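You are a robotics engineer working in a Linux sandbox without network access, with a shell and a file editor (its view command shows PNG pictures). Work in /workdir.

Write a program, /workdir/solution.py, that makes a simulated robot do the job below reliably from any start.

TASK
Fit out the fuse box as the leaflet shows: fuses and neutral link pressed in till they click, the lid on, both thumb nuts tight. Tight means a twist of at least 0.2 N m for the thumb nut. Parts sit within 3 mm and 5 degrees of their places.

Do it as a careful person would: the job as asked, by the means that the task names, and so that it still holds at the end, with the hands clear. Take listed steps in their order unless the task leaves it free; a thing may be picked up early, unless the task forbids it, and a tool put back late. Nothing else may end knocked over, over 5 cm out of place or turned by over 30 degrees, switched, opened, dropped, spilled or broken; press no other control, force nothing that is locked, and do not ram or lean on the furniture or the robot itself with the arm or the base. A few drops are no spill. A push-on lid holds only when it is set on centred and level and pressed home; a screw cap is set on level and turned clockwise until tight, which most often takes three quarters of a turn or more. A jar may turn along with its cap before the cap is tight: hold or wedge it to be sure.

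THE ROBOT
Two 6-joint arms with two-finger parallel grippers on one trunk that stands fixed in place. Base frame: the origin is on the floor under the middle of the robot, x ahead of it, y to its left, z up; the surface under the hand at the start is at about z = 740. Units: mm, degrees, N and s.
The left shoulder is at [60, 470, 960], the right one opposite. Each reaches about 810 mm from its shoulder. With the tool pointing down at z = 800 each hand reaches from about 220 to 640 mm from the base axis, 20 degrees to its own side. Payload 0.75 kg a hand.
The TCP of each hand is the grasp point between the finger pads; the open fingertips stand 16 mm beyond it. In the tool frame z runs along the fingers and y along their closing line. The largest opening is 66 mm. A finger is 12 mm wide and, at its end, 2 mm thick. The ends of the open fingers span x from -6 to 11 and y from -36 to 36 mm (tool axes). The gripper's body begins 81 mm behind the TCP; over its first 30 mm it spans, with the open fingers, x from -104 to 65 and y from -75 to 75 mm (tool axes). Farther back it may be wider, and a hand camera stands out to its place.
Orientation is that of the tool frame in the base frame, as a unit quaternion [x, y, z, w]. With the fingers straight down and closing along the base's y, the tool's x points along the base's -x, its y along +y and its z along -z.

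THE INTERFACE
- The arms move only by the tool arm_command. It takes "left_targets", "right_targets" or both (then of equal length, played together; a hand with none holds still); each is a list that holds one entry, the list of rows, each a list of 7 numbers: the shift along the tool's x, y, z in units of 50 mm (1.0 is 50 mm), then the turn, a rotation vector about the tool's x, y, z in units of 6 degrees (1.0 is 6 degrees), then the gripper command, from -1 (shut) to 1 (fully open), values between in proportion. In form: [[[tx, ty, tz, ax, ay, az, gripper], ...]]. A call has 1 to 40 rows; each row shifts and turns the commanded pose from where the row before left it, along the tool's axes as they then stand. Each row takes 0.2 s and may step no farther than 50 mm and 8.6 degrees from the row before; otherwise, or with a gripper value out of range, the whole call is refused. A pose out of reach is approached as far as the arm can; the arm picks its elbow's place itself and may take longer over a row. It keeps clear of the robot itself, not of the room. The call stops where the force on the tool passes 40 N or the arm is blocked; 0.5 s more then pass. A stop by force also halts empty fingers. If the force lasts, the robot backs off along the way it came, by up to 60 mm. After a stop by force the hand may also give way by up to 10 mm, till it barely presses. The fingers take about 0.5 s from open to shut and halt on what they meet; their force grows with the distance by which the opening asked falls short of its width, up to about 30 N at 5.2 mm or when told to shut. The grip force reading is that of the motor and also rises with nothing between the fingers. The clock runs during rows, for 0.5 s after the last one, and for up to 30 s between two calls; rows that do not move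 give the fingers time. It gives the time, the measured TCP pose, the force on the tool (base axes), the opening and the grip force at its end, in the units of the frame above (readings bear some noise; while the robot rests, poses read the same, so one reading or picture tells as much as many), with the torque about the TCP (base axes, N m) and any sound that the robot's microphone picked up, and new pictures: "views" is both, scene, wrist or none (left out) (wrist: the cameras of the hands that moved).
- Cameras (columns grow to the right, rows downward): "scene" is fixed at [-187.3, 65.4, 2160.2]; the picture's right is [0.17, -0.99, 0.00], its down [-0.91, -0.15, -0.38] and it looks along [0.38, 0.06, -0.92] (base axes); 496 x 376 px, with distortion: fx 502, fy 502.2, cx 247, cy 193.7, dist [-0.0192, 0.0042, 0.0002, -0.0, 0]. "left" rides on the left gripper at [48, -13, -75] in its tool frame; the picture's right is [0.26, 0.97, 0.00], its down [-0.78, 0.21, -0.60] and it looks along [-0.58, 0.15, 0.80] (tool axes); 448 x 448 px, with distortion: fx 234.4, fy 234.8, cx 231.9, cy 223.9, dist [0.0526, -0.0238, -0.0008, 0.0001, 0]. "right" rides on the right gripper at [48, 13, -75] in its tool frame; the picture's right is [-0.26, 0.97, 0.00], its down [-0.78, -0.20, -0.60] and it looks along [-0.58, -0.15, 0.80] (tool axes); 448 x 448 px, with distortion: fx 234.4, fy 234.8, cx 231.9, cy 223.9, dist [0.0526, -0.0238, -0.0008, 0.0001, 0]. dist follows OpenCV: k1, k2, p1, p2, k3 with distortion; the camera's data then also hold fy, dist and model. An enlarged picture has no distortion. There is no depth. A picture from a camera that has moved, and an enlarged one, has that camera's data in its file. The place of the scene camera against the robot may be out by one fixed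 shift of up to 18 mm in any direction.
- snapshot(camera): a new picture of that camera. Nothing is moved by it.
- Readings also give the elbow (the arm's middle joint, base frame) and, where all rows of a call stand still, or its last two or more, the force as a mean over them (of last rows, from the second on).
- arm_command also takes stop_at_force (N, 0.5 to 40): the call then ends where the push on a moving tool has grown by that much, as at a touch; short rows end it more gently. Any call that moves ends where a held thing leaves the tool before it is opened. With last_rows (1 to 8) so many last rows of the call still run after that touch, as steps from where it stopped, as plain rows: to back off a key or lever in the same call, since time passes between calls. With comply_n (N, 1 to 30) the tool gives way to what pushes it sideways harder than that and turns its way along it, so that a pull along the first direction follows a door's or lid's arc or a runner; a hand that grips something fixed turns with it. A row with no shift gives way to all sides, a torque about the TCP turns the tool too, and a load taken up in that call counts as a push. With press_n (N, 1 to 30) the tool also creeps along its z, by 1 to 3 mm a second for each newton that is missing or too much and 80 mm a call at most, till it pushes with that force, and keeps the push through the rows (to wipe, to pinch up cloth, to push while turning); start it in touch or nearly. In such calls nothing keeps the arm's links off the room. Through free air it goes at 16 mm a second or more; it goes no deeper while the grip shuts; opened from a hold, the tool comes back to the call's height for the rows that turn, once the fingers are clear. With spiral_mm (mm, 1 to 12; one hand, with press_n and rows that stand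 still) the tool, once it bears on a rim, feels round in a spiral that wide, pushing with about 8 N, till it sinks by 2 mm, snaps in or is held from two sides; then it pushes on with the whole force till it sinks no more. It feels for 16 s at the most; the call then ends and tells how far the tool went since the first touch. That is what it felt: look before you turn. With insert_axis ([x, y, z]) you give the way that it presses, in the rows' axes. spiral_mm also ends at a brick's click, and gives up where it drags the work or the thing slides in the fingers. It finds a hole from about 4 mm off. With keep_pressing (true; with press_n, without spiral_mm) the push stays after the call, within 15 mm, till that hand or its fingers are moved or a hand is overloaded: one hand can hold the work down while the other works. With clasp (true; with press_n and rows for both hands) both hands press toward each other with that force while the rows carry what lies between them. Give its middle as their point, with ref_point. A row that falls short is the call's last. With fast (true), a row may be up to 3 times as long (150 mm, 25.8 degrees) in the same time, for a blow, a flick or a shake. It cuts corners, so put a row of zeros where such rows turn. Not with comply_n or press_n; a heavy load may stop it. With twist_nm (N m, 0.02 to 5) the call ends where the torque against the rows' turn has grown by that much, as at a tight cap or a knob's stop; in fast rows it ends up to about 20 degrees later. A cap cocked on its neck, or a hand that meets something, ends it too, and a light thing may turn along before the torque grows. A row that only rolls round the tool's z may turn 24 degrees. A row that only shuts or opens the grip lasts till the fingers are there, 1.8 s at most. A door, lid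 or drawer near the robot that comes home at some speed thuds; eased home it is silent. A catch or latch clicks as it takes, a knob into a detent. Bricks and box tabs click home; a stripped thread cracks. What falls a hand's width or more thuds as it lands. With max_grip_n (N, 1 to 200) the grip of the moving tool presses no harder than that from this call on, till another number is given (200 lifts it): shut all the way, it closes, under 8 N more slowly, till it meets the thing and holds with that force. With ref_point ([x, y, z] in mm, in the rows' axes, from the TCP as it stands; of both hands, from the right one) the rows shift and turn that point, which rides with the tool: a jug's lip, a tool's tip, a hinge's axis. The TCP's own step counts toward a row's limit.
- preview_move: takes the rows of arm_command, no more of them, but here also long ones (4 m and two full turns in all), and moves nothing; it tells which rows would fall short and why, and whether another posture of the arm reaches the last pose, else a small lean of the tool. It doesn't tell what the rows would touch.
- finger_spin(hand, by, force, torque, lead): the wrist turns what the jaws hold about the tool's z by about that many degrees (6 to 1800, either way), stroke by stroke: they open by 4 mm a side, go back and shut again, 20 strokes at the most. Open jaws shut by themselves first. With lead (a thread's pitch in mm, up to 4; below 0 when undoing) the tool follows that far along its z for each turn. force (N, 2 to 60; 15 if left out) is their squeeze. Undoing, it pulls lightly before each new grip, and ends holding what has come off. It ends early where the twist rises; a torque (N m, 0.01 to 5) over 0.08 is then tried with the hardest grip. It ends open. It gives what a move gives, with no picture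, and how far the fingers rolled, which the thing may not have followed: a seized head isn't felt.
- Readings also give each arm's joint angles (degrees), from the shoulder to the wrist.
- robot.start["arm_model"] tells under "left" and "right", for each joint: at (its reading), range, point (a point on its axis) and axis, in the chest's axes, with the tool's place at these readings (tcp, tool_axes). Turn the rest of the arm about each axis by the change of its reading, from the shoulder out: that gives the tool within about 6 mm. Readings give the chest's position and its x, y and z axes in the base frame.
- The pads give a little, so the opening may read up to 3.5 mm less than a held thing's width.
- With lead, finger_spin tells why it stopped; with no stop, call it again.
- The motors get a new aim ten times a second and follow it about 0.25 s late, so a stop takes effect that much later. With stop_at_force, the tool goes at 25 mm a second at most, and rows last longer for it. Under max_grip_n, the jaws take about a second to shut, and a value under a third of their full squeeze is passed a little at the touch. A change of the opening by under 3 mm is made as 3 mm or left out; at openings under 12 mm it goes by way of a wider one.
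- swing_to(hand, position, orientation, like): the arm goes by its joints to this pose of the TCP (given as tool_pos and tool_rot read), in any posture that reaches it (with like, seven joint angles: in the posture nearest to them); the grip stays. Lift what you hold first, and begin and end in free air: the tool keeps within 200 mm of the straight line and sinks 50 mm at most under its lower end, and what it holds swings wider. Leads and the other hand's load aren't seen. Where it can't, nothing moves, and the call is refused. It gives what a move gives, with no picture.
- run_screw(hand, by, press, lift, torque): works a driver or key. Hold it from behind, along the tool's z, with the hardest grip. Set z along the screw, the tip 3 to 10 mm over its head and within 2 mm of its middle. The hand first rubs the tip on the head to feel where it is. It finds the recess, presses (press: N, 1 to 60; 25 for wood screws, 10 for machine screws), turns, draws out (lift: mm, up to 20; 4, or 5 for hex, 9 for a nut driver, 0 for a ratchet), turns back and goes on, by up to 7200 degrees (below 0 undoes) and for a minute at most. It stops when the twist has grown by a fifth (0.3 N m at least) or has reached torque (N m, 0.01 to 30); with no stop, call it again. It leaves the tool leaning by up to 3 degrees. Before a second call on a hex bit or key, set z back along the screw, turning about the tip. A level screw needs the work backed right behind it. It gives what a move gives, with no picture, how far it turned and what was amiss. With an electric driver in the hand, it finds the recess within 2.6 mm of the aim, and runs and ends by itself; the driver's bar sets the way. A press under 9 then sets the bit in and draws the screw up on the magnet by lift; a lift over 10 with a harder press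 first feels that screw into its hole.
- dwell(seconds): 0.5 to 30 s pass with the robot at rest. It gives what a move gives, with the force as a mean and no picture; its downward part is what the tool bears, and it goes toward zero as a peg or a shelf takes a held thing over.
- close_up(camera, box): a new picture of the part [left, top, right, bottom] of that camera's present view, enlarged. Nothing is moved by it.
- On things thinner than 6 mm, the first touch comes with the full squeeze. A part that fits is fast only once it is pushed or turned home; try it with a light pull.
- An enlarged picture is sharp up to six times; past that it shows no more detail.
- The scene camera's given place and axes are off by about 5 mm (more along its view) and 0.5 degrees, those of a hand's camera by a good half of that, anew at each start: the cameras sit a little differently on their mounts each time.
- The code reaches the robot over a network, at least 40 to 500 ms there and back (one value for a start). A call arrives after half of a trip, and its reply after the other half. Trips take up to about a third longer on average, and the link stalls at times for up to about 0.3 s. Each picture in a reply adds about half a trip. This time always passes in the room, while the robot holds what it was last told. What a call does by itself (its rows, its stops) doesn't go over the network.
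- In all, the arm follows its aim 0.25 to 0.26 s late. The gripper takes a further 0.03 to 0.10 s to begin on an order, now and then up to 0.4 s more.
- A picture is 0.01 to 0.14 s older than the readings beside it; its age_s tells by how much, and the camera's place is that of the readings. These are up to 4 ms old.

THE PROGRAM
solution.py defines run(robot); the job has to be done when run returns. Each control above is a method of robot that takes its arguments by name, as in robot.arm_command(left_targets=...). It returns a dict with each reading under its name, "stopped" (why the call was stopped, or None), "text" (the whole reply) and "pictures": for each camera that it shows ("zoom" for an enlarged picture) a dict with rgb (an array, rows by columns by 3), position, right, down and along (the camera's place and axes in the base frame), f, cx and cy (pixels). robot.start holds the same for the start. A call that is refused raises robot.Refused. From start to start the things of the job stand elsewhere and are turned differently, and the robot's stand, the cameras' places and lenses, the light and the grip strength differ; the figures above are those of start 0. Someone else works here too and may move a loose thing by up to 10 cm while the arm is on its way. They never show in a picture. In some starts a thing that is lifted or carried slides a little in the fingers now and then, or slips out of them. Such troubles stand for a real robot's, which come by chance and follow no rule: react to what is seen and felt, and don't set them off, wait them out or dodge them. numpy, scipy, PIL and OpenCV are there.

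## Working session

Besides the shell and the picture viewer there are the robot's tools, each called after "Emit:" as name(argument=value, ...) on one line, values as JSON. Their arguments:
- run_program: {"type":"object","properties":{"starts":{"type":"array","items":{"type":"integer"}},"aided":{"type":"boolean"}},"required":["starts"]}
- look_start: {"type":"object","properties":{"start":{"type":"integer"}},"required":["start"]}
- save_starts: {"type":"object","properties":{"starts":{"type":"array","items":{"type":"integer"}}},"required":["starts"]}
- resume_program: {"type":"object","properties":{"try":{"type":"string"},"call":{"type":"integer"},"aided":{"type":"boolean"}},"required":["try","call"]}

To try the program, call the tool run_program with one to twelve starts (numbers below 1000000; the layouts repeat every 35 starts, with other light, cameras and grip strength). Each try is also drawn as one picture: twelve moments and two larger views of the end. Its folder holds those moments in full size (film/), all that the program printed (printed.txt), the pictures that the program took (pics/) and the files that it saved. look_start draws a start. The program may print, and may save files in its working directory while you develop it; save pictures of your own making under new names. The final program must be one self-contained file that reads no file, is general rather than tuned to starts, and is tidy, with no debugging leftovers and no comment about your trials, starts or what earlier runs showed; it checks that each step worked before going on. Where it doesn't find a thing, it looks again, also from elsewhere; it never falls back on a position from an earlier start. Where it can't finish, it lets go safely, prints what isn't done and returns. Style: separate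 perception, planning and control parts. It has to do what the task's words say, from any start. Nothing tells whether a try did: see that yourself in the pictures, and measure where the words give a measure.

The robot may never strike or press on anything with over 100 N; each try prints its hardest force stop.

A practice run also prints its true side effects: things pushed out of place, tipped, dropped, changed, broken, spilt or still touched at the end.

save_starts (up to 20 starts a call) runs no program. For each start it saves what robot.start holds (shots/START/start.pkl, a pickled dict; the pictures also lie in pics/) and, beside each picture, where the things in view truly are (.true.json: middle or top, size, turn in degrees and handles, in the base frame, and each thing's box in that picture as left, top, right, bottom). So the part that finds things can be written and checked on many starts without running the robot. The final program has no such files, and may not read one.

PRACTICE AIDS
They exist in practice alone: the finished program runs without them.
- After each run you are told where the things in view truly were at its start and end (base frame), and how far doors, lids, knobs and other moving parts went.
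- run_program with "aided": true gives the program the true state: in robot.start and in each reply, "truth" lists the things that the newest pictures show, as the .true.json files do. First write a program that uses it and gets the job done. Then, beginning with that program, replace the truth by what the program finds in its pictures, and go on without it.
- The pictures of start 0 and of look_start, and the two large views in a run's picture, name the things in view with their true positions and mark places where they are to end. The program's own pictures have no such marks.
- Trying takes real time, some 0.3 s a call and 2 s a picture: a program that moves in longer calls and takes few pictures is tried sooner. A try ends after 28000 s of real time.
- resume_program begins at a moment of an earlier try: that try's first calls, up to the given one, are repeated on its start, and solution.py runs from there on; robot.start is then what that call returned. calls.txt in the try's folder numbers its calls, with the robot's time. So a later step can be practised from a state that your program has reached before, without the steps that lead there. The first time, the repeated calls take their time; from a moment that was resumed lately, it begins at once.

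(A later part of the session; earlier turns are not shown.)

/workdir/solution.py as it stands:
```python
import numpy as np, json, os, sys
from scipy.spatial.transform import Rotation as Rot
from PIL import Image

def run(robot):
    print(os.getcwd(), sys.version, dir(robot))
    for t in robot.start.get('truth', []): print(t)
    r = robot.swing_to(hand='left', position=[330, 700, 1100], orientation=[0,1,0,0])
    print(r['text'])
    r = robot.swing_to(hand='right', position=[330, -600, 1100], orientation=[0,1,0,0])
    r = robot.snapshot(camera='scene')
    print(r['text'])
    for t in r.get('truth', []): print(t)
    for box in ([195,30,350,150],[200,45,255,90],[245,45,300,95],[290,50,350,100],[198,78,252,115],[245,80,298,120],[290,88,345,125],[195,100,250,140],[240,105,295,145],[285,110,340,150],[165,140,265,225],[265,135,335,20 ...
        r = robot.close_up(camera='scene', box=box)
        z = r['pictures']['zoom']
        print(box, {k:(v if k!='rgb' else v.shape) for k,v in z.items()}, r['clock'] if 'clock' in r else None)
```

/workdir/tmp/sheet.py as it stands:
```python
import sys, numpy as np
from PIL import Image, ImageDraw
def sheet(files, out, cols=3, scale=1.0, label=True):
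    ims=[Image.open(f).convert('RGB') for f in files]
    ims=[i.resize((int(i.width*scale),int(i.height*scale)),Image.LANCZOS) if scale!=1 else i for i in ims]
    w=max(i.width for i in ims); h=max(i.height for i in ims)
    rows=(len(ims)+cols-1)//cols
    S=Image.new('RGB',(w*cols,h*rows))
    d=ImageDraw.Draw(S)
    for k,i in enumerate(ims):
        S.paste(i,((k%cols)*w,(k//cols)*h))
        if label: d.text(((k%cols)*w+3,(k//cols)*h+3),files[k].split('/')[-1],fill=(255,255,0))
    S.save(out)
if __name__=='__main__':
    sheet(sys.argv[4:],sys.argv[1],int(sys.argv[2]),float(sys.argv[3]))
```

View /workdir/tmp/a.png

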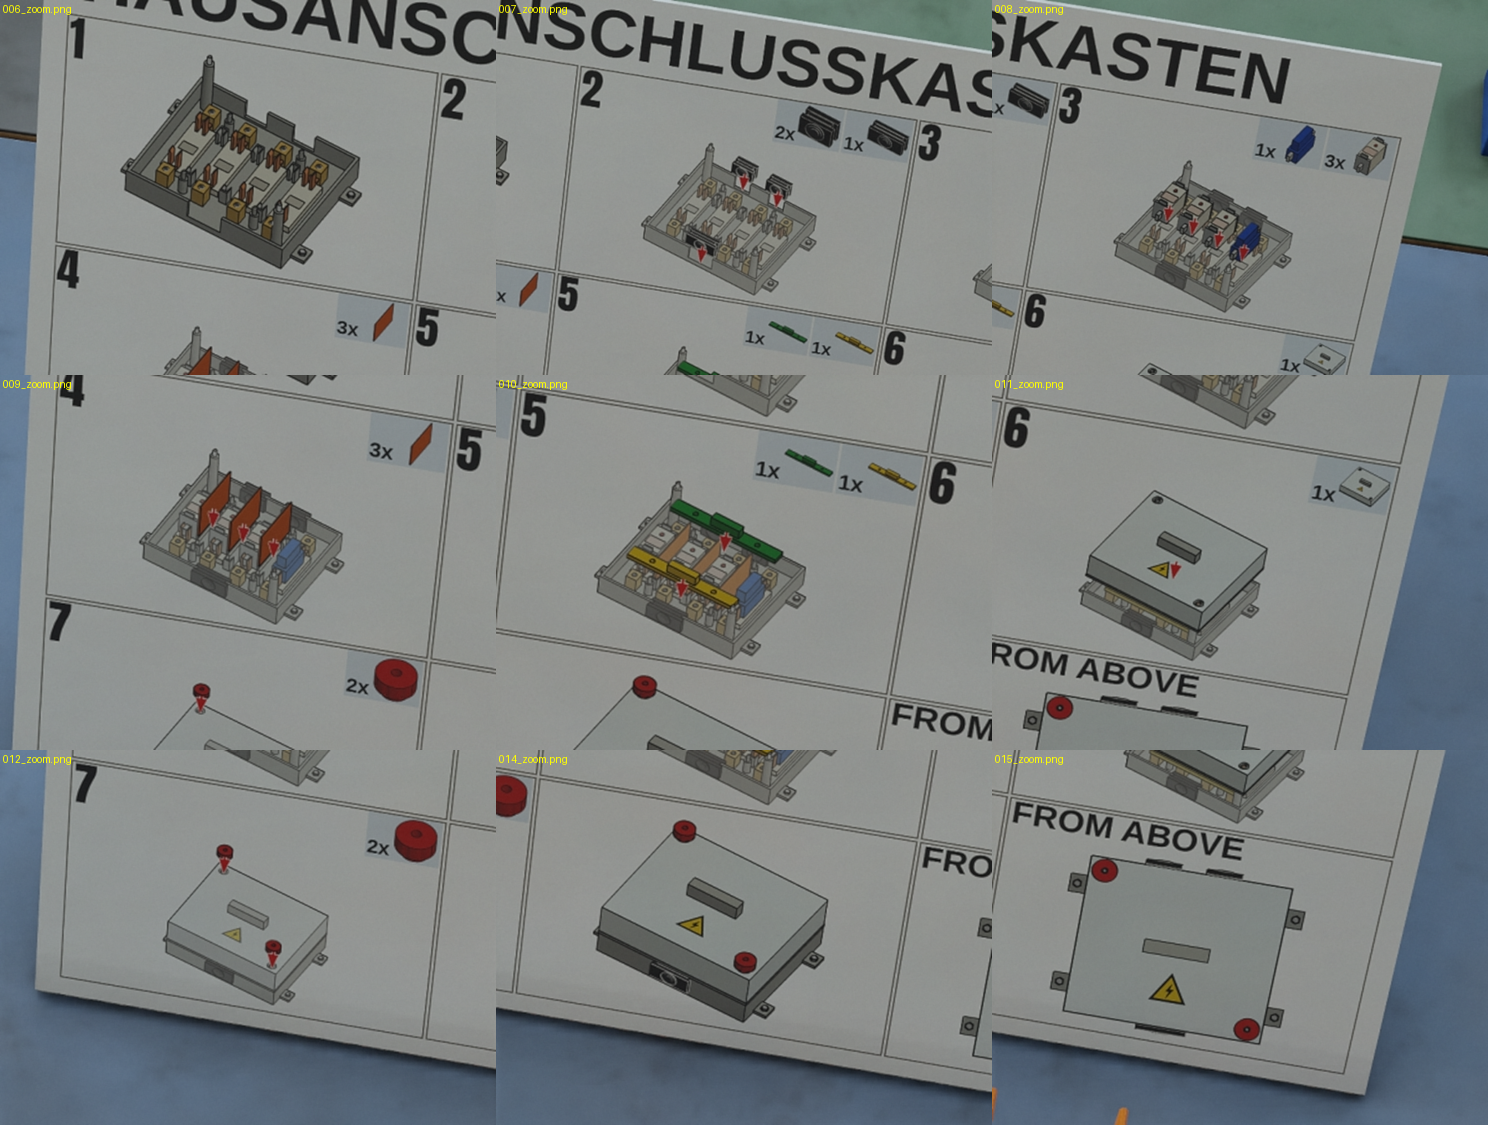

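View /workdir/tmp/b.png

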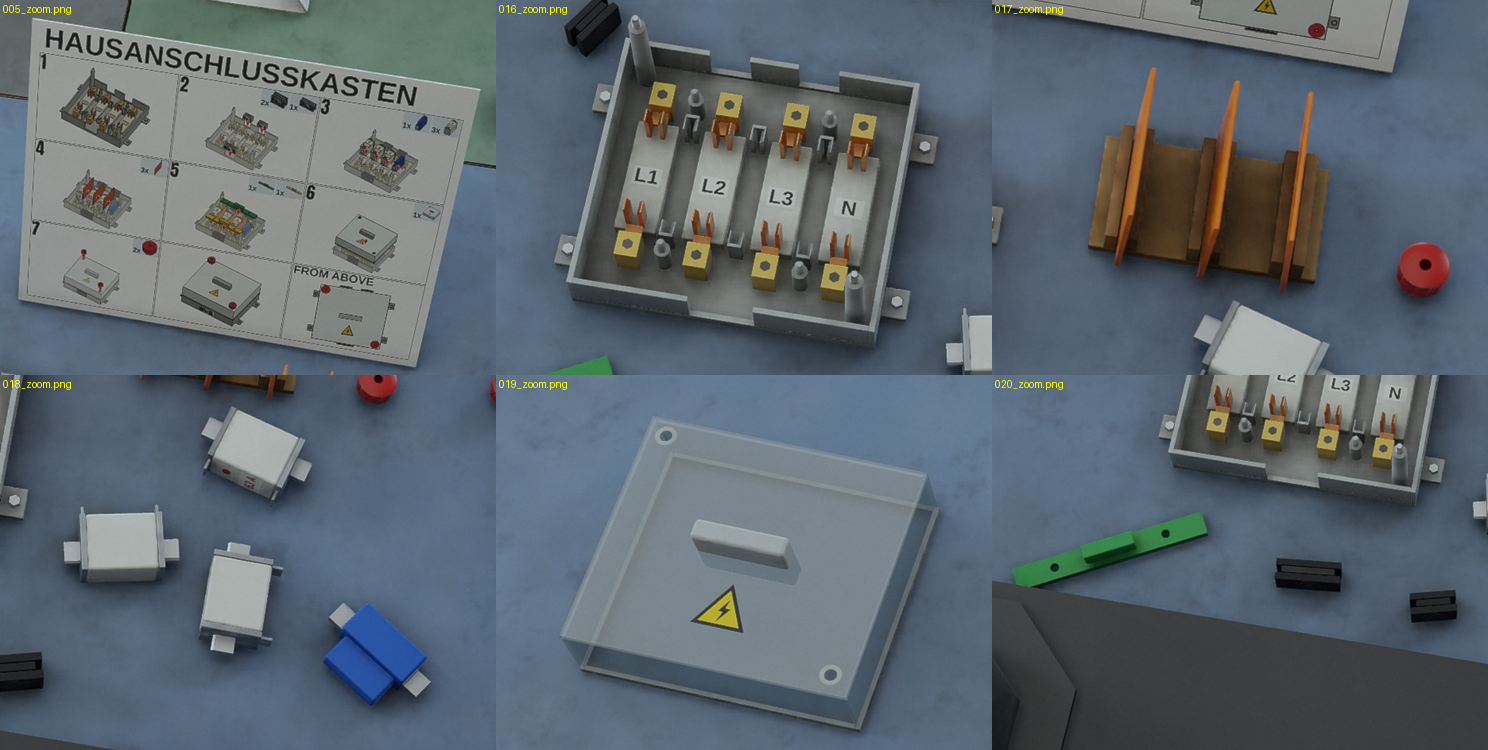

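```bash
cd /workdir
python3 -c "
import json
for i in range(20):
    d={}
    for c in ['scene','left','right']:
        for t in json.load(open(f'shots/{i}/pics/000_{c}.true.json'))['things']:
            d[(t['name'],tuple(t['centre']))]=t
    ab={'wide grommet':'W','narrow grommet':'n','partition':'P','terminal cover':'C','blade fuse':'F','neutral link':'N','thumb nut':'t','box lid':'L','leaflet':'leaf'}
    print(i, ' '.join(f\"{ab.get(k[0],k[0])}({k[1][0]:.0f},{k[1][1]:.0f}|{t['yaw']:.0f}{'' if t['tilt']==0 else '/'+str(t['tilt'])})\" for k,t in sorted(d.items()) if k[0]!='box lid'))
"; python3 - <<'EOF'
import pickle, numpy as np
from PIL import Image
ims=[]
for i in (3,4):
    s=pickle.load(open(f'/workdir/shots/{i}/start.pkl','rb'))
    ims+= [s['pictures']['left']['rgb'], s['pictures']['right']['rgb']]
Image.fromarray(np.vstack([np.hstack(ims[:2]),np.hstack(ims[2:])])).save('/workdir/tmp/a.png')
for i in range(20):
    s=pickle.load(open(f'/workdir/shots/{i}/start.pkl','rb'))
    p=s['pictures']
    print(i,p['scene']['position'],p['scene']['along'],p['scene']['f'],p['scene']['rgb'].shape,p['left']['f'],p['left']['rgb'].shape,s['chest position'],s['arm_model']['left']['point'][1],s['left_tool_pos'],s['right_tool_pos'])
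EOF
```

```text
0 F(315,-29|89/90) F(343,57|-168/90) F(419,-23|-17/90) leaf(714,134|-91) n(240,114|-75) n(536,386|-31) N(291,-120|144/90) P(513,-29|-90/3) P(513,13|-90/3) P(513,58|-90/3) C(243,390|118) C(346,-277|-4) t(492,-103|29) t(504,-196|-104) W(249,221|95)
1 F(278,221|-11/90) F(348,-428|36/90) F(380,-66|-79/90) n(276,58|-115) n(539,79|137) N(256,-300|-110/90) P(513,-179|-90/3) P(513,-136|-90/3) P(513,-91|-90/3) C(245,411|66) C(357,-250|74) t(445,-223|-9) t(499,-258|-149) W(263,129|47)
2 F(327,-13|-33/90) F(417,-41|-3/90) F(517,-169|82/90) leaf(718,87|-95) n(248,61|96) n(517,357|175) N(332,-228|-84/90) P(513,-79|-90/3) P(513,-37|-90/3) P(513,8|-90/3) C(266,476|61) C(463,-305|-35) t(251,151|5) t(634,-179|-176) W(252,244|-163)
3 F(315,71|-86/90) F(325,-70|-109/90) F(632,-60|-70/90) leaf(702,251|-89) n(268,274|-110) n(429,426|-120) N(524,-113|-139/90) P(513,-29|-90/3) P(513,13|-90/3) P(513,58|-90/3) C(321,489|85) C(429,-40|-82) t(461,-218|-139) t(517,-202|-177) W(558,153|112)
4 F(243,-272|-39/90) F(318,-44|52/90) F(546,-254|113/90) n(278,324|-86) n(423,-16|113) N(446,-194|-2/90) P(513,-79|-90/3) P(513,-37|-90/3) P(513,8|-90/3) C(265,527|95) C(360,-289|-71) t(288,75|-11) t(591,-77|74) W(563,115|59)
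5 F(315,-64|69/90) F(326,-197|-121/90) F(336,-411|-47/90) leaf(729,100|-87) n(414,266|162) n(429,-76|-163) N(329,-298|-122) P(563,-179|-90/3) P(563,-136|-90/3) P(563,-91|-90/3) C(330,326|-171) C(433,-268|107) t(451,-404|-42) t(695,-321|95) W(465,-128|-160)
6 F(351,106|-115/90) F(461,-233|11/90) F(505,112|-77/90) leaf(703,170|-83) n(307,320|-143) n(550,244|-105) N(347,-136|-35/90) P(513,-29|-90/3) P(513,13|-90/3) P(513,58|-90/3) C(284,549|-80) C(293,4|-171) t(443,-74|-3) t(447,-155|38) W(260,237|10)
7 F(266,189|-162/90) F(326,22|-144/90) F(394,-96|-83/90) n(314,-64|-63) n(558,169|67) N(283,-305|172/90) P(513,-79|-90/3) P(513,-37|-90/3) P(513,8|-90/3) C(254,358|-121) C(454,-272|119) t(250,-155|-125) t(355,-181|69) W(406,13|80)
8 F(249,3|-139/90) F(254,-94|71/90) F(319,-231|57/90) n(314,299|-89) n(367,-53|-112) N(618,-210|-79/90) P(513,-129|-90/3) P(513,-87|-90/3) P(513,-42|-90/3) C(252,451|-64) C(416,-119|-88) t(448,-277|-80) t(579,-279|91) W(325,-53|-84)
9 F(306,49|-167/90) F(567,147|-9/90) F(669,-144|-152/90) leaf(722,157|-88) n(253,324|-130) n(572,236|-62) N(249,169|96/90) P(513,-29|-90/3) P(513,13|-90/3) P(513,58|-90/3) C(284,484|-95) C(469,-147|-166) t(231,44|161) t(252,-164|170) W(407,95|9)
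10 F(280,-128|90/90) F(290,-15|-119) F(300,-268|131/90) leaf(738,200|-95) n(252,333|177) n(261,183|166) N(465,-296|-61/90) P(513,-79|-90/3) P(513,-37|-90/3) P(513,8|-90/3) C(267,515|-135) C(430,-122|-96) t(372,25|-36) t(581,139|67) W(276,244|63)
11 F(275,-56|-129/90) F(285,-173|-70/90) F(370,-62|59/90) n(407,-175|97) n(481,279|-151) N(589,-357|-112/90) P(513,-179|-90/3) P(513,-137|-90/3) P(513,-92|-90/3) C(229,323|101) C(326,-295|8) t(350,-370|-172) t(521,-262|12) W(364,284|116)
12 F(261,63|-14/90) F(287,-391|-14/90) F(302,-193|-26/90) leaf(716,58|-99) n(340,278|18) n(545,131|-156) N(409,-326|147/90) P(513,-179|-90/3) P(513,-136|-90/3) P(513,-91|-90/3) C(250,310|-89) C(388,-131|-86) t(521,-354|178) t(543,-282|62) W(248,-57|-37)
13 F(321,-91|88/90) F(366,2|-52/90) F(504,50|-86/90) n(271,184|-69) n(354,88|177) N(383,-151|75/90) P(563,-79|-90/3) P(563,-37|-90/3) P(563,8|-90/3) C(342,469|105) C(518,-199|87) t(610,136|86) t(617,-144|-19) W(339,210|128)
14 F(264,-217|-62/90) F(294,-51|-69) F(323,86|35/90) leaf(740,332|-97) n(402,56|-5) n(555,169|-175) N(386,-242|77/90) P(513,-29|-90/3) P(513,13|-90/3) P(513,58|-90/3) C(256,555|82) C(401,-63|67) t(559,-216|113) t(647,-60|-149) W(305,348|82)
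15 F(239,25|-30/90) F(425,-301|134/90) F(567,67|39/90) n(317,-24|135) n(599,158|75) N(328,-111|6/90) P(513,-79|-90/3) P(513,-37|-90/3) P(513,8|-90/3) C(267,373|106) C(402,-59|97) t(246,-182|-172) t(502,-206|16) W(323,34|-146)
16 F(314,-242|134/90) F(316,-113|125/90) F(438,-351|116/90) n(241,103|-109) n(272,232|-68) N(295,-341|2/90) P(513,-179|-90/3) P(513,-136|-90/3) P(513,-91|-90/3) C(282,441|-63) C(463,-237|172) t(352,-345|86) t(616,-302|-108) W(269,7|113)
17 F(250,47|35/90) F(339,-246|-107/90) F(488,-197|88/90) leaf(746,105|-89) n(276,213|-80) n(336,15|-60) N(325,-53|72/90) P(513,-129|-90/3) P(513,-87|-90/3) P(513,-42|-90/3) C(268,343|49) C(565,-242|89) t(347,-129|125) t(567,112|118) W(435,-66|99)
18 F(229,246|129/90) F(352,78|18/90) F(374,-131|45/90) leaf(652,424|-84) n(250,137|109) n(343,427|158) N(283,-123|-173/90) P(463,21|-90/3) P(463,63|-90/3) P(463,108|-90/3) C(216,588|-64) C(415,-51|6) t(372,155|-102) t(492,243|32) W(229,389|72)
19 F(296,-83|-126/90) F(333,44|-40/90) F(419,-207|7/90) n(287,164|-107) n(546,404|-83) N(419,43|-179/90) P(563,-29|-90/3) P(563,13|-90/3) P(563,58|-90/3) C(271,385|-87) C(485,27|-96) t(485,-144|-102) t(625,187|112) W(628,265|-113)
0 [-187.3   65.4 2160.2] [ 0.3781  0.0635 -0.9236] 502.0 (376, 496, 3) 234.4 (448, 448, 3) [0.2, 0.2, 960.0] [60.0, 470.0, 0.0] [330.2, 123.2, 992.3] [379.0, -173.5, 991.7]
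1 [-100.7  205.5 2173.9] [ 0.3231 -0.1013 -0.9409] 502.0 (376, 496, 3) 234.4 (448, 448, 3) [-0.0, -0.0, 959.9] [60.0, 470.0, 0.0] [279.0, 75.2, 1050.1] [294.8, -195.1, 1097.3]
2 [  66.3  357.2 1913.7] [ 0.2791 -0.1798 -0.9433] 418.3 (376, 496, 3) 234.4 (448, 448, 3) [-0.0, 0.1, 960.0] [60.0, 470.0, 0.0] [375.6, 181.6, 1013.4] [324.5, -138.8, 1043.7]
3 [ -34.   -40.  2157.5] [ 0.2962  0.1653 -0.9407] 502.0 (376, 496, 3) 234.4 (448, 448, 3) [-0.1, -0.1, 959.9] [60.0, 470.0, 0.0] [389.8, 268.9, 1064.7] [277.0, -80.9, 1061.3]
4 [-141.9  119.3 2172.9] [ 0.3617  0.0181 -0.9321] 502.0 (376, 496, 3) 234.4 (448, 448, 3) [-0.0, 0.1, 960.0] [60.0, 470.0, 0.0] [279.4, 71.7, 1056.4] [318.8, -151.6, 1047.4]
5 [ -33.7  244.1 2237. ] [ 0.3009 -0.1743 -0.9376] 501.5 (376, 496, 3) 234.4 (448, 448, 3) [0.0, 0.1, 959.9] [60.0, 470.0, 0.0] [350.6, 25.4, 990.1] [318.7, -357.3, 1122.1]
6 [-168.8  297.6 2182.9] [ 0.3617 -0.0279 -0.9319] 502.0 (376, 496, 3) 234.4 (448, 448, 3) [-0.1, -0.0, 959.8] [60.0, 470.0, 0.0] [349.4, 229.7, 1081.2] [350.0, -37.2, 990.9]
7 [ -19.4   16.3 2203.7] [ 0.2996  0.0999 -0.9488] 502.0 (376, 496, 3) 234.4 (448, 448, 3) [-0.2, 0.0, 960.2] [60.0, 470.0, 0.0] [345.4, 66.0, 990.9] [400.0, -268.0, 1018.5]
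8 [ 189.5  216.  1894.5] [ 0.1976 -0.0787 -0.9771] 444.8 (376, 496, 3) 234.4 (448, 448, 3) [-0.1, 0.1, 960.0] [60.0, 470.0, 0.0] [339.2, 96.4, 1036.6] [323.4, -141.7, 992.2]
9 [ 142.1  228.2 1906.3] [ 0.21   -0.0275 -0.9773] 482.0 (376, 496, 3) 234.4 (448, 448, 3) [-0.0, 0.1, 960.1] [60.0, 470.0, 0.0] [355.4, 267.8, 1023.3] [349.0, -45.7, 991.2]
10 [ 157.     4.3 1886.9] [ 0.1538  0.0585 -0.9864] 356.1 (376, 496, 3) 234.4 (448, 448, 3) [-0.1, -0.0, 960.1] [60.0, 470.0, 0.0] [334.9, 112.0, 992.1] [319.7, -149.9, 1038.2]
11 [ -57.3  143.6 2254.8] [ 0.2974 -0.0322 -0.9542] 502.0 (376, 496, 3) 234.4 (448, 448, 3) [0.0, 0.0, 960.0] [60.0, 470.0, 0.0] [281.2, 65.2, 1069.7] [310.3, -169.4, 1086.6]
12 [  20.5  116.6 1834.9] [ 0.2943 -0.0469 -0.9546] 448.2 (376, 496, 3) 234.4 (448, 448, 3) [-0.0, -0.0, 960.2] [60.0, 470.0, 0.0] [348.2, 52.1, 991.3] [287.5, -205.6, 1115.2]
13 [  58.8  -75.5 2145.6] [ 0.2749  0.1513 -0.9495] 502.0 (376, 496, 3) 234.4 (448, 448, 3) [0.1, -0.1, 960.0] [60.0, 470.0, 0.0] [310.0, 170.5, 1048.8] [333.2, -115.1, 1016.9]
14 [ 156.1  447.6 1868.5] [ 0.197  -0.18   -0.9637] 424.6 (376, 496, 3) 234.4 (448, 448, 3) [-0.0, 0.1, 960.0] [60.0, 470.0, 0.0] [339.4, 243.8, 1019.6] [344.7, -73.3, 1028.8]
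15 [ 148.4 -194.7 1794.9] [ 0.2258  0.2236 -0.9482] 357.4 (376, 496, 3) 234.4 (448, 448, 3) [0.1, -0.1, 960.2] [60.0, 470.0, 0.0] [276.5, 83.7, 1067.2] [312.7, -163.6, 1084.1]
16 [ -13.8  -84.5 2192.4] [ 0.2664  0.0858 -0.96  ] 502.0 (376, 496, 3) 234.4 (448, 448, 3) [0.1, -0.0, 960.0] [60.0, 470.0, 0.0] [288.1, 8.9, 1050.3] [396.3, -348.2, 1106.0]
17 [ 169.2 -107.3 1878.6] [ 0.2196  0.1452 -0.9647] 442.7 (376, 496, 3) 234.4 (448, 448, 3) [0.1, 0.0, 960.1] [60.0, 470.0, 0.0] [341.9, 85.8, 991.6] [303.0, -182.1, 1097.0]
18 [ -92.8  380.6 2151.6] [ 0.2722 -0.0835 -0.9586] 502.0 (376, 496, 3) 234.4 (448, 448, 3) [0.1, 0.0, 960.1] [60.0, 470.0, 0.0] [432.8, 384.2, 1027.2] [352.0, -19.9, 990.4]
19 [  57.5  253.6 1848.7] [ 0.3161  0.0257 -0.9484] 446.4 (376, 496, 3) 234.4 (448, 448, 3) [0.0, -0.1, 960.0] [60.0, 470.0, 0.0] [357.1, 216.3, 1053.2] [340.5, -92.2, 1042.5]
```

View /workdir/tmp/a.png

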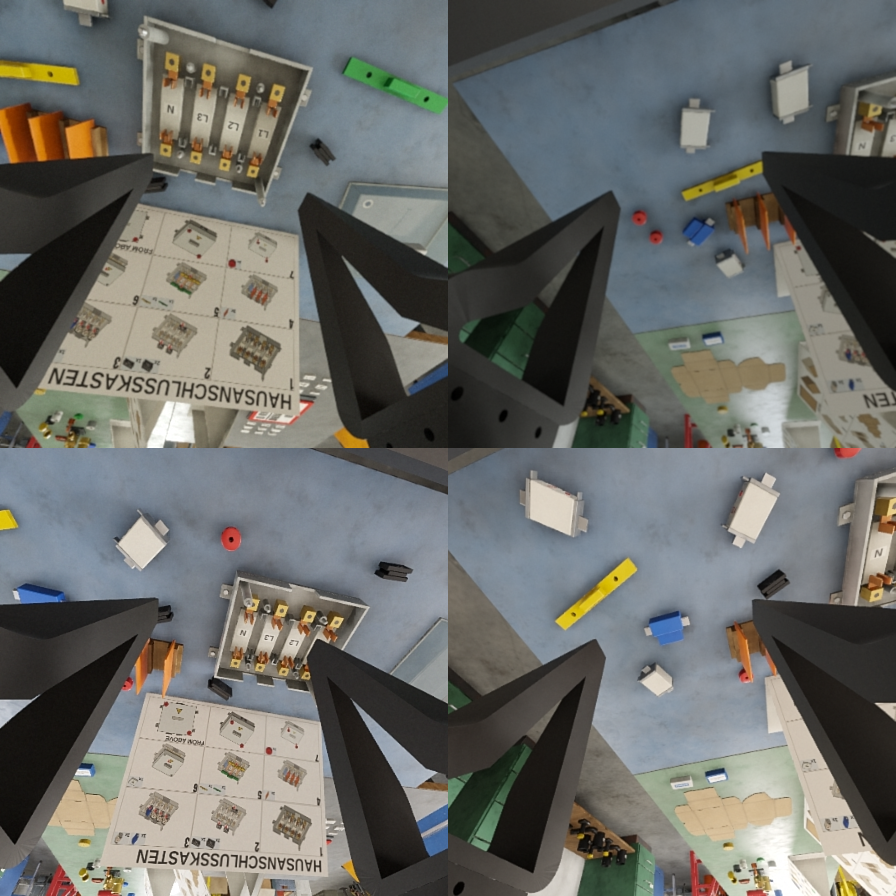

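```bash
cd /workdir; df -h . | tail -1; free -g | head -2; mkdir -p src dev; cat > dev/rec.py <<'EOF'

# ---------------------------------------------------------------- development recorder
import pickle as _pickle
class _Rec:
    def __init__(self, robot):
        self._r = robot
        self.start = robot.start
        self.Refused = robot.Refused
        self._f = open('log.pkl', 'wb')
        self.n = 0
        self._dump('start', {}, robot.start)
    def _dump(self, name, kw, rep):
        out = dict(rep)
        if rep.get('pictures'):
            import cv2
            out['pictures'] = {k: {a: (cv2.imencode('.jpg', b[..., ::-1], [1, 97, cv2.IMWRITE_JPEG_SAMPLING_FACTOR, cv2.IMWRITE_JPEG_SAMPLING_FACTOR_444])[1] if a == 'rgb' else b) for a, b in v.items()} for k, v in rep['pictures'].items()}
        _pickle.dump((self.n, name, kw, out), self._f); self._f.flush()
    def note(self, tag, **kw):
        _pickle.dump((self.n, 'note:' + tag, kw, {}), self._f); self._f.flush()
    def __getattr__(self, name):
        fn = getattr(self._r, name)
        def call(**kw):
            self.n += 1
            rep = fn(**kw)
            self._dump(name, kw, rep)
            return rep
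        return call
EOF
cat > dev/logs.py <<'EOF'
import pickle, cv2, glob, numpy as np
def load(run):
    if not run.startswith('/'):
        run = sorted(glob.glob(f'/workdir/runs/{run}*'))[-1]
    out=[]
    with open(run+'/log.pkl','rb') as f:
        while True:
            try: out.append(pickle.load(f))
            except EOFError: break
    return out
def pic(p):
    p=dict(p)
    if p['rgb'].ndim<3: p['rgb']=cv2.imdecode(p['rgb'],1)[...,::-1].copy()
    return p
EOF
cat > dev/base0.py <<'EOF'
import numpy as np
from scipy.spatial.transform import Rotation as Rot
np.set_printoptions(precision=2, suppress=True, linewidth=160)
def pose(p, R):
    T=np.eye(4); T[:3,:3]=R; T[:3,3]=p; return T
def rv(v): return Rot.from_rotvec(np.radians(v)).as_matrix()
DOWN=np.diag([-1.,1,-1])
class Arm:
    def __init__(s, robot, side):
        s.r=robot; s.side=side; s.g=1.0; s.upd(robot.start)
    def upd(s, rep):
        s.T=pose(rep[s.side+'_tool_pos'], Rot.from_quat(rep[s.side+'_tool_rot']).as_matrix()); s.rep=rep
        return rep
    def rows(s, rows, **kw):
        return s.upd(s.r.arm_command(**{s.side+'_targets':[[list(map(float,r)) for r in rows]]}, **kw))
    def go(s, T, step=30, turn=7, hold=1, **kw):
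        d=T[:3,3]-s.T[:3,3]; w=Rot.from_matrix(s.T[:3,:3].T@T[:3,:3]).as_rotvec(degrees=True)
        n=int(max(1,np.ceil(np.linalg.norm(d)/step),np.ceil(np.linalg.norm(w)/turn)))
        R=s.T[:3,:3]; rows=[]
        for i in range(n):
            rows.append([*(R.T@d/n/50),*(w/n/6),s.g]); R=R@rv(w/n)
        return s.rows(rows+[[0]*6+[s.g]]*hold, **kw)
    def swing(s,T):
        return s.upd(s.r.swing_to(hand=s.side,position=list(map(float,T[:3,3])),orientation=list(map(float,Rot.from_matrix(T[:3,:3]).as_quat()))))
    def err(s,T):
        return np.r_[s.T[:3,3]-T[:3,3], Rot.from_matrix(s.T[:3,:3]@T[:3,:3].T).as_rotvec(degrees=True)]
EOF
cat > dev/e1.py <<'EOF'
def run(robot):
    robot=_Rec(robot)
    L=Arm(robot,'left'); R=Arm(robot,'right')
    R.swing(pose([330,-600,1100],DOWN))
    T0=pose([410,220,900],DOWN)
    r=L.go(T0); print(r['text']); print(r.keys())
    print('arr',L.err(T0))
    for i in range(3):
        L.rows([[0]*6+[1]]); print('zero',L.err(T0))
    for i in range(3):
        L.go(T0); print('corr',L.err(T0), L.rep['left_force'])
    for ax in range(6):
        for sg in [1]*5+[-1]*8:
            row=[0]*6+[1]; row[ax]=sg*(2/50 if ax<3 else 1/6)
            L.rows([row]); print('step',ax,sg,L.err(T0),L.rep['left_force'],L.rep['left_joint angles'])
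        L.go(T0); print('corr',L.err(T0))
    for yaw in (0,90,180,-90):
        T=pose([410,220,880],rv([0,0,yaw])@DOWN)
        L.swing(T); L.go(T); r=L.go(T,views='wrist'); print(yaw,L.err(T),L.rep['left_joint angles'])
        for box in ([60,0,260,200],[220,0,420,200],[130,130,330,330]):
            robot.close_up(camera='left',box=box)
EOF
cat dev/base0.py dev/rec.py dev/e1.py > solution.py
```

```text
/dev/vda        252G  1.4G   80G   2% /
               total        used        free      shared  buff/cache   available
Mem:               3           0           3           0           0           3
```

Emit:
run_program(starts=[0])

```text
start 0: the program ran to its end; ended at 144 s after 116 calls; force stops 0; side effects: none; picture: runs/004_start0/film.png
truly, at the start (base frame, mm): wide grommet middle [249.0, 221.0, 753.0], turned 95.0 degrees; narrow grommet middle [536.0, 386.0, 753.0], turned -31.0 degrees; narrow grommet middle [240.0, 114.0, 753.0], turned -75.0 degrees; partition middle [513.0, 58.0, 779.0], turned -90.0 degrees; partition middle [513.0, 13.0, 779.0], turned -90.0 degrees; partition middle [513.0, -29.0, 779.0], turned -90.0 degrees; terminal cover middle [346.0, -277.0, 752.0], turned -4.0 degrees; terminal cover middle [243.0, 390.0, 752.0], turned 118.0 degrees; box lid middle [548.0, 611.0, 778.0], turned -94.0 degrees; blade fuse middle [419.0, -23.0, 754.0], turned -17.0 degrees; blade fuse middle [343.0, 57.0, 754.0], turned -168.0 degrees; blade fuse middle [315.0, -29.0, 754.0], turned 89.0 degrees; neutral link middle [291.0, -120.0, 751.0], turned 144.0 degrees; thumb nut middle [492.0, -103.0, 750.0], turned 29.0 degrees; thumb nut middle [504.0, -196.0, 750.0], turned -104.0 degrees; leaflet middle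 [714.0, 134.0, 873.0], turned -91.0 degrees
truly, at the end (base frame, mm): wide grommet middle [249.0, 221.0, 753.0], turned 95.0 degrees; narrow grommet middle [240.0, 114.0, 753.0], turned -75.0 degrees; partition middle [513.0, 58.0, 779.0], turned -90.0 degrees; partition middle [513.0, 13.0, 779.0], turned -90.0 degrees; partition middle [513.0, -29.0, 779.0], turned -90.0 degrees; terminal cover middle [346.0, -277.0, 752.0], turned -4.0 degrees; terminal cover middle [243.0, 390.0, 752.0], turned 118.0 degrees; box lid middle [548.0, 611.0, 778.0], turned -94.0 degrees; blade fuse middle [419.0, -23.0, 754.0], turned -17.0 degrees; blade fuse middle [343.0, 57.0, 754.0], turned -168.0 degrees; blade fuse middle [315.0, -29.0, 754.0], turned 89.0 degrees; neutral link middle [291.0, -120.0, 751.0], turned 144.0 degrees; thumb nut middle [492.0, -103.0, 750.0], turned 29.0 degrees; thumb nut middle [504.0, -196.0, 750.0], turned -104.0 degrees; leaflet middle [714.0, 134.0, 873.0], turned -91.0 degrees
, 22.3, 0.0, 91.1, 1.6, 69.9, 34.2]
step 4 -1 [ 1.2  -1.3  -6.5   1.03  3.09  0.  ] [9.6, -6.0, -1.6] [35.2, 22.3, 0.0, 91.8, 1.0, 69.1, 34.7]
step 4 -1 [ 1.4  -1.6  -7.    1.03  2.06  0.  ] [9.6, -5.5, -1.0] [35.4, 21.8, 0.0, 92.6, 0.4, 67.9, 35.2]
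step 4 -1 [ 1.5  -1.   -6.3   1.03  0.92  0.11] [7.9, -5.5, -1.3] [35.6, 21.1, 0.0, 93.5, -0.3, 66.7, 35.7]
step 4 -1 [ 1.8  -1.1  -6.8   0.92  0.23  0.  ] [8.3, -6.0, -0.9] [35.8, 20.9, 0.0, 94.0, -0.6, 65.9, 36.0]
step 4 -1 [ 1.9  -1.1  -6.8   0.8  -0.92  0.  ] [9.2, -6.0, -0.2] [36.1, 20.4, 0.0, 94.8, -1.3, 64.6, 36.6]
step 4 -1 [ 0.6  -1.7  -7.3   0.92 -1.95  0.  ] [8.1, -5.6, -1.2] [36.5, 19.7, 0.0, 95.9, -2.1, 63.3, 37.4]
corr [-3.6   2.6  -3.8   0.34  0.11  0.11]
step 5 1 [-2.9   2.1  -1.3   0.34  0.11 -0.69] [-0.4, 1.5, -4.0] [35.6, 19.2, 0.0, 95.5, -0.2, 65.6, 35.0]
step 5 1 [-2.6   1.9  -0.8   0.34  0.11 -1.72] [-1.5, 1.4, -3.8] [35.6, 19.2, 0.0, 95.4, -0.2, 65.7, 34.0]
step 5 1 [-2.6   1.6  -0.5   0.34  0.   -2.64] [1.4, -0.9, -3.3] [35.6, 19.2, 0.0, 95.3, -0.2, 65.7, 33.0]
step 5 1 [-2.4   1.5  -0.2   0.23  0.   -3.78] [1.4, -1.2, -2.7] [35.6, 19.2, 0.0, 95.3, -0.2, 65.7, 31.9]
step 5 1 [-2.2   1.7   0.1   0.23 -0.11 -4.59] [0.5, -1.1, -2.0] [35.6, 19.1, 0.0, 95.3, -0.2, 65.7, 31.0]
step 5 -1 [-2.    1.6   0.4   0.23 -0.11 -4.24] [2.0, -0.8, -2.2] [35.6, 19.1, 0.0, 95.3, -0.2, 65.7, 31.3]
step 5 -1 [-1.7   1.4   0.6   0.11 -0.23 -3.09] [3.9, -3.0, -2.1] [35.6, 19.1, 0.0, 95.2, -0.2, 65.6, 32.6]
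step 5 -1 [-1.5   1.2   0.7   0.11 -0.34 -2.06] [3.6, -3.1, -2.4] [35.6, 19.1, 0.0, 95.2, -0.2, 65.6, 33.6]
step 5 -1 [-2.    0.7   0.9  -0.11 -0.11 -1.38] [-1.7, 0.1, -3.8] [35.6, 19.1, 0.0, 95.2, 0.0, 65.6, 34.2]
step 5 -1 [-1.5   1.5   1.2   0.23 -0.34 -0.23] [-0.6, 0.5, -2.7] [35.6, 19.0, 0.0, 95.2, -0.3, 65.7, 35.5]
step 5 -1 [-1.6   0.7   1.6   0.   -0.23  0.57] [0.7, 0.5, -2.5] [35.6, 19.0, 0.0, 95.2, -0.1, 65.7, 36.1]
step 5 -1 [-0.9   0.1   1.9  -0.23 -0.46  1.83] [4.5, -2.9, -0.5] [35.6, 19.0, 0.0, 95.1, -0.1, 65.5, 37.5]
step 5 -1 [-1.8   0.9   2.1   0.   -0.23  2.75] [-3.1, 2.0, -2.9] [35.6, 19.0, 0.0, 95.1, -0.1, 65.8, 38.3]
corr [-0.1  -0.2   4.3  -0.23 -0.34  0.34]
0 [-0.4   1.7  -2.7   0.46  0.34  0.46] [35.5, 21.5, 0.0, 96.4, -0.2, 62.7, 36.1]
90 [-2.1   1.6  -3.2   0.57  0.57  0.16] [35.5, 21.5, 0.0, 96.5, 0.0, 62.8, 125.7]
180 [-1.3   1.   -3.7   0.34  0.34 -0.11] [35.5, 21.5, 0.0, 96.5, -0.1, 62.4, -144.6]
-90 [-2.    1.6  -3.7   0.41  0.57  0.16] [35.5, 21.5, 0.0, 96.5, 0.0, 62.8, -54.3]
```

```bash
cd /workdir; sed -n 17,75p runs/004_start0/printed.txt | cut -c1-150; P=runs/004_start0/pics; ls $P | grep png | tr '\n' ' '; python3 tmp/sheet.py tmp/a.png 4 0.85 $(ls $P/*.png | tail -16)
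```

```text
right_elbow: [65.9, -473.1, 1266.0]
left joints allow a turn about the tool's z of: [210.0, -140.0]
chest position: [0.2, 0.2, 960.0]
chest axes: [[1.0, 0.0, 0.0], [0.0, 1.0, 0.0], [0.0, 0.0, 1.0]]
dict_keys(['stopped', 'text', 'clock', 'left_tool_pos', 'left_tool_rot', 'left_force', 'left_torque', 'left_finger_gap', 'left_gripper_force', 'left_j
arr [ 1.3  -3.1   4.4  -0.46 -0.34  0.11]
zero [ 1.2  -3.1   3.7  -0.57 -0.34  0.11]
zero [ 1.   -3.    3.5  -0.46 -0.23  0.11]
zero [ 0.9  -2.9   3.3  -0.46 -0.23  0.11]
corr [-0.4  -0.3   0.5  -0.11  0.    0.11] [3.0, -2.2, 2.2]
corr [-0.1  -0.1   0.1  -0.23 -0.11 -0.34] [1.6, -1.8, 2.8]
corr [ 0.    1.4  -0.3   0.11 -0.11  0.  ] [-3.8, 2.2, 1.0]
step 0 1 [-0.5   1.5  -0.8   0.23  0.    0.23] [4.3, -1.3, 1.0] [35.5, 19.5, 0.0, 94.9, -0.1, 65.8, 35.7]
step 0 1 [-3.9   2.8  -4.3   0.46  0.46  0.23] [4.9, -3.4, 1.1] [35.6, 19.5, 0.0, 95.7, -0.2, 65.6, 35.8]
step 0 1 [-6.5   2.4  -5.7   0.69  0.69  0.23] [5.6, -4.2, 0.8] [35.9, 19.5, 0.0, 96.0, -0.2, 65.5, 36.0]
step 0 1 [-7.4   2.4  -7.    0.8   0.8   0.23] [5.9, -4.3, -0.2] [35.9, 19.5, 0.0, 96.3, -0.2, 65.3, 36.1]
step 0 1 [-9.9   2.6  -8.3   1.03  1.03  0.23] [7.0, -6.0, -0.4] [36.1, 19.4, 0.0, 96.6, -0.2, 65.3, 36.3]
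step 0 -1 [-10.     2.6   -8.3    1.03   1.03   0.11] [2.8, -1.7, -2.0] [36.1, 19.4, 0.0, 96.7, -0.2, 65.3, 36.3]
step 0 -1 [-10.1    2.8   -8.1    1.03   1.03   0.23] [-2.8, 1.8, -3.9] [36.1, 19.4, 0.0, 96.7, -0.2, 65.4, 36.3]
step 0 -1 [-7.8   2.5  -6.    0.69  0.69  0.23] [-5.3, 3.6, -2.1] [36.0, 19.4, 0.0, 96.2, -0.2, 65.5, 36.2]
step 0 -1 [-6.1   2.5  -4.8   0.69  0.57  0.23] [-6.8, 4.5, -2.1] [35.8, 19.4, 0.0, 95.9, -0.2, 65.6, 36.1]
step 0 -1 [-3.1   2.6  -2.7   0.46  0.46  0.34] [-7.2, 5.2, -0.8] [35.6, 19.5, 0.0, 95.4, -0.2, 65.8, 35.8]
step 0 -1 [-1.1   2.6  -2.8   0.46  0.46  0.23] [-7.1, 4.5, -0.7] [35.4, 19.7, 0.0, 95.0, -0.2, 65.9, 35.7]
step 0 -1 [ 0.9   2.1  -2.9   0.46  0.46  0.23] [-6.7, 3.7, -0.7] [35.3, 20.1, 0.0, 94.5, -0.2, 66.1, 35.5]
step 0 -1 [ 2.9   2.3  -2.    0.46  0.46  0.23] [-6.7, 4.4, -0.4] [35.1, 20.3, 0.0, 93.9, -0.2, 66.4, 35.4]
corr [ 3.3   1.2  -1.9   0.34  0.23  0.23]
step 1 1 [ 2.7   1.4  -2.8   0.34  0.34  0.23] [5.7, -3.5, 0.3] [35.3, 20.3, 0.0, 94.1, -0.2, 66.1, 35.4]
step 1 1 [ 1.2   2.3  -4.9   0.46  0.46  0.23] [5.4, -4.5, -0.5] [35.3, 20.3, 0.0, 94.5, -0.2, 65.9, 35.4]
step 1 1 [ 1.7   4.9  -6.3   0.46  0.57 -0.34] [7.7, -6.7, -1.4] [34.9, 20.2, 0.0, 94.9, 0.0, 65.7, 34.5]
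step 1 1 [ 2.2   7.5  -7.2   0.46  0.69 -0.34] [7.6, -6.2, -2.0] [34.5, 20.2, 0.0, 95.1, 0.1, 65.6, 34.2]
step 1 1 [ 1.9   9.   -7.3   0.46  0.8  -0.34] [7.8, -5.7, -0.5] [34.4, 20.1, 0.0, 95.4, 0.1, 65.5, 34.0]
step 1 -1 [ 1.9   9.   -7.3   0.46  0.8  -0.34] [4.4, -3.7, -2.2] [34.4, 20.1, 0.0, 95.4, 0.1, 65.5, 34.0]
step 1 -1 [ 1.9   9.   -7.1   0.46  0.8  -0.34] [0.7, 0.5, -1.9] [34.4, 20.0, 0.0, 95.4, 0.1, 65.5, 34.0]
step 1 -1 [ 1.    5.7  -6.4   0.34  0.57 -0.46] [-4.0, 1.8, -2.2] [34.8, 20.0, 0.0, 95.2, 0.1, 65.5, 34.3]
step 1 -1 [ 1.5   3.8  -4.8   0.23  0.34 -0.34] [-5.2, 3.5, -2.1] [35.0, 20.0, 0.0, 94.9, 0.1, 65.5, 34.5]
step 1 -1 [ 1.    2.3  -4.4   0.23  0.34 -0.34] [-4.3, 3.6, -2.0] [35.2, 20.0, 0.0, 94.8, 0.1, 65.6, 34.7]
step 1 -1 [ 1.2   0.4  -2.7   0.    0.23 -0.34] [-4.7, 3.6, -1.4] [35.3, 20.1, 0.0, 94.5, 0.1, 65.7, 34.9]
step 1 -1 [ 1.1  -2.2  -1.2  -0.11  0.11 -0.34] [-6.4, 5.7, -0.2] [35.7, 20.1, 0.0, 94.1, 0.1, 65.9, 35.2]
step 1 -1 [ 0.8  -4.1  -0.5  -0.11  0.   -0.34] [-6.6, 4.9, -1.4] [35.9, 20.1, 0.0, 93.9, 0.1, 66.0, 35.4]
corr [ 1.4  -3.4  -0.6  -0.11  0.   -0.23]
step 2 1 [ 1.4  -3.3  -0.7  -0.11  0.11 -0.23] [-0.5, -0.7, 1.8] [35.7, 20.1, 0.0, 93.8, 0.1, 66.1, 35.4]
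step 2 1 [ 1.9  -3.6  -0.9  -0.23 -0.11 -0.23] [1.2, -0.8, 3.8] [35.7, 20.2, 0.0, 93.8, 0.1, 65.9, 35.5]
step 2 1 [ 2.3  -3.5  -1.7  -0.34 -0.23 -0.11] [1.2, -0.6, 3.4] [35.7, 20.2, 0.0, 94.0, 0.1, 65.5, 35.5]
step 2 1 [ 2.6  -3.5  -3.8  -0.34 -0.23 -0.11] [1.1, -0.4, 2.5] [35.7, 20.4, 0.0, 94.1, 0.1, 65.2, 35.5]
step 2 1 [ 2.3  -3.4  -5.5  -0.34 -0.23 -0.11] [1.1, -1.5, 3.2] [35.7, 20.4, 0.0, 94.4, 0.1, 64.8, 35.5]
step 2 -1 [ 2.2  -3.3  -5.8  -0.34 -0.23 -0.11] [1.1, -1.0, 1.0] [35.7, 20.5, 0.0, 94.5, 0.1, 64.8, 35.5]
step 2 -1 [ 1.1  -2.4  -6.1  -0.11  0.11 -0.11] [-2.4, 0.9, -0.1] [35.7, 20.5, 0.0, 94.5, 0.1, 65.1, 35.5]
step 2 -1 [ 0.4  -1.8  -5.9   0.11  0.34 -0.11] [-2.1, 2.6, -1.5] [35.7, 20.5, 0.0, 94.5, 0.1, 65.4, 35.5]
step 2 -1 [-0.3  -1.1  -5.8   0.23  0.46 -0.11] [-2.1, 0.9, -1.8] [35.7, 20.5, 0.0, 94.5, 0.1, 65.7, 35.5]
step 2 -1 [-0.7  -0.9  -5.    0.34  0.8  -0.11] [-3.5, 1.3, -2.7] [35.7, 20.5, 0.0, 94.3, 0.1, 66.1, 35.5]
step 2 -1 [-1.1  -0.5  -4.8   0.46  0.92 -0.11] [-2.6, 1.4, -2.7] [35.7, 20.4, 0.0, 94.3, 0.1, 66.3, 35.5]
step 2 -1 [-1.5  -0.7  -4.    0.57  1.03 -0.11] [-3.1, 1.5, -3.7] [35.6, 20.4, 0.0, 94.1, 0.1, 66.6, 35.5]
step 2 -1 [-1.   -0.7  -2.1   0.57  1.03 -0.11] [-2.6, 0.8, -3.0] [35.6, 20.4, 0.0, 93.8, 0.1, 67.0, 35.5]
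corr [ 2.1  -2.2   0.1   0.11  0.    0.46]
step 3 1 [ 2.2  -2.5   0.9  -0.92 -0.46  0.34] [8.2, -6.4, -0.9] [35.4, 19.5, 0.0, 94.6, 0.5, 65.0, 35.6]
step 3 1 [ 3.2  -2.9   0.8  -1.6  -0.34  0.23] [7.9, -4.5, -1.4] [35.1, 19.4, 0.0, 94.7, 1.2, 64.7, 34.8]
step 3 1 [ 2.2  -2.2   0.9  -2.75 -0.23  0.23] [8.2, -6.3, -0.9] [34.6, 19.0, 0.0, 95.4, 2.5, 63.9, 33.7]
step 3 1 [ 1.7  -1.7   0.6  -4.01 -0.23  0.23] [8.2, -5.9, -1.2] [34.1, 18.5, 0.0, 96.3, 3.6, 62.9, 32.6]
step 3 1 [ 2.2  -2.8   1.4  -4.59 -0.46  0.23] [8.2, -5.5, -1.5] [34.0, 18.3, 0.0, 96.4, 4.0, 62.4, 32.4]
000_left.png 000_right.png 000_scene.png 114_left.png 116_zoom.png 117_zoom.png 118_zoom.png 121_left.png 123_zoom.png 124_zoom.png 125_zoom.png 129_left.png 130_zoom.png 131_zoom.png 132_zoom.png 136_left.png 137_zoom.png 138_zoom.png 139_zoom.png 
```

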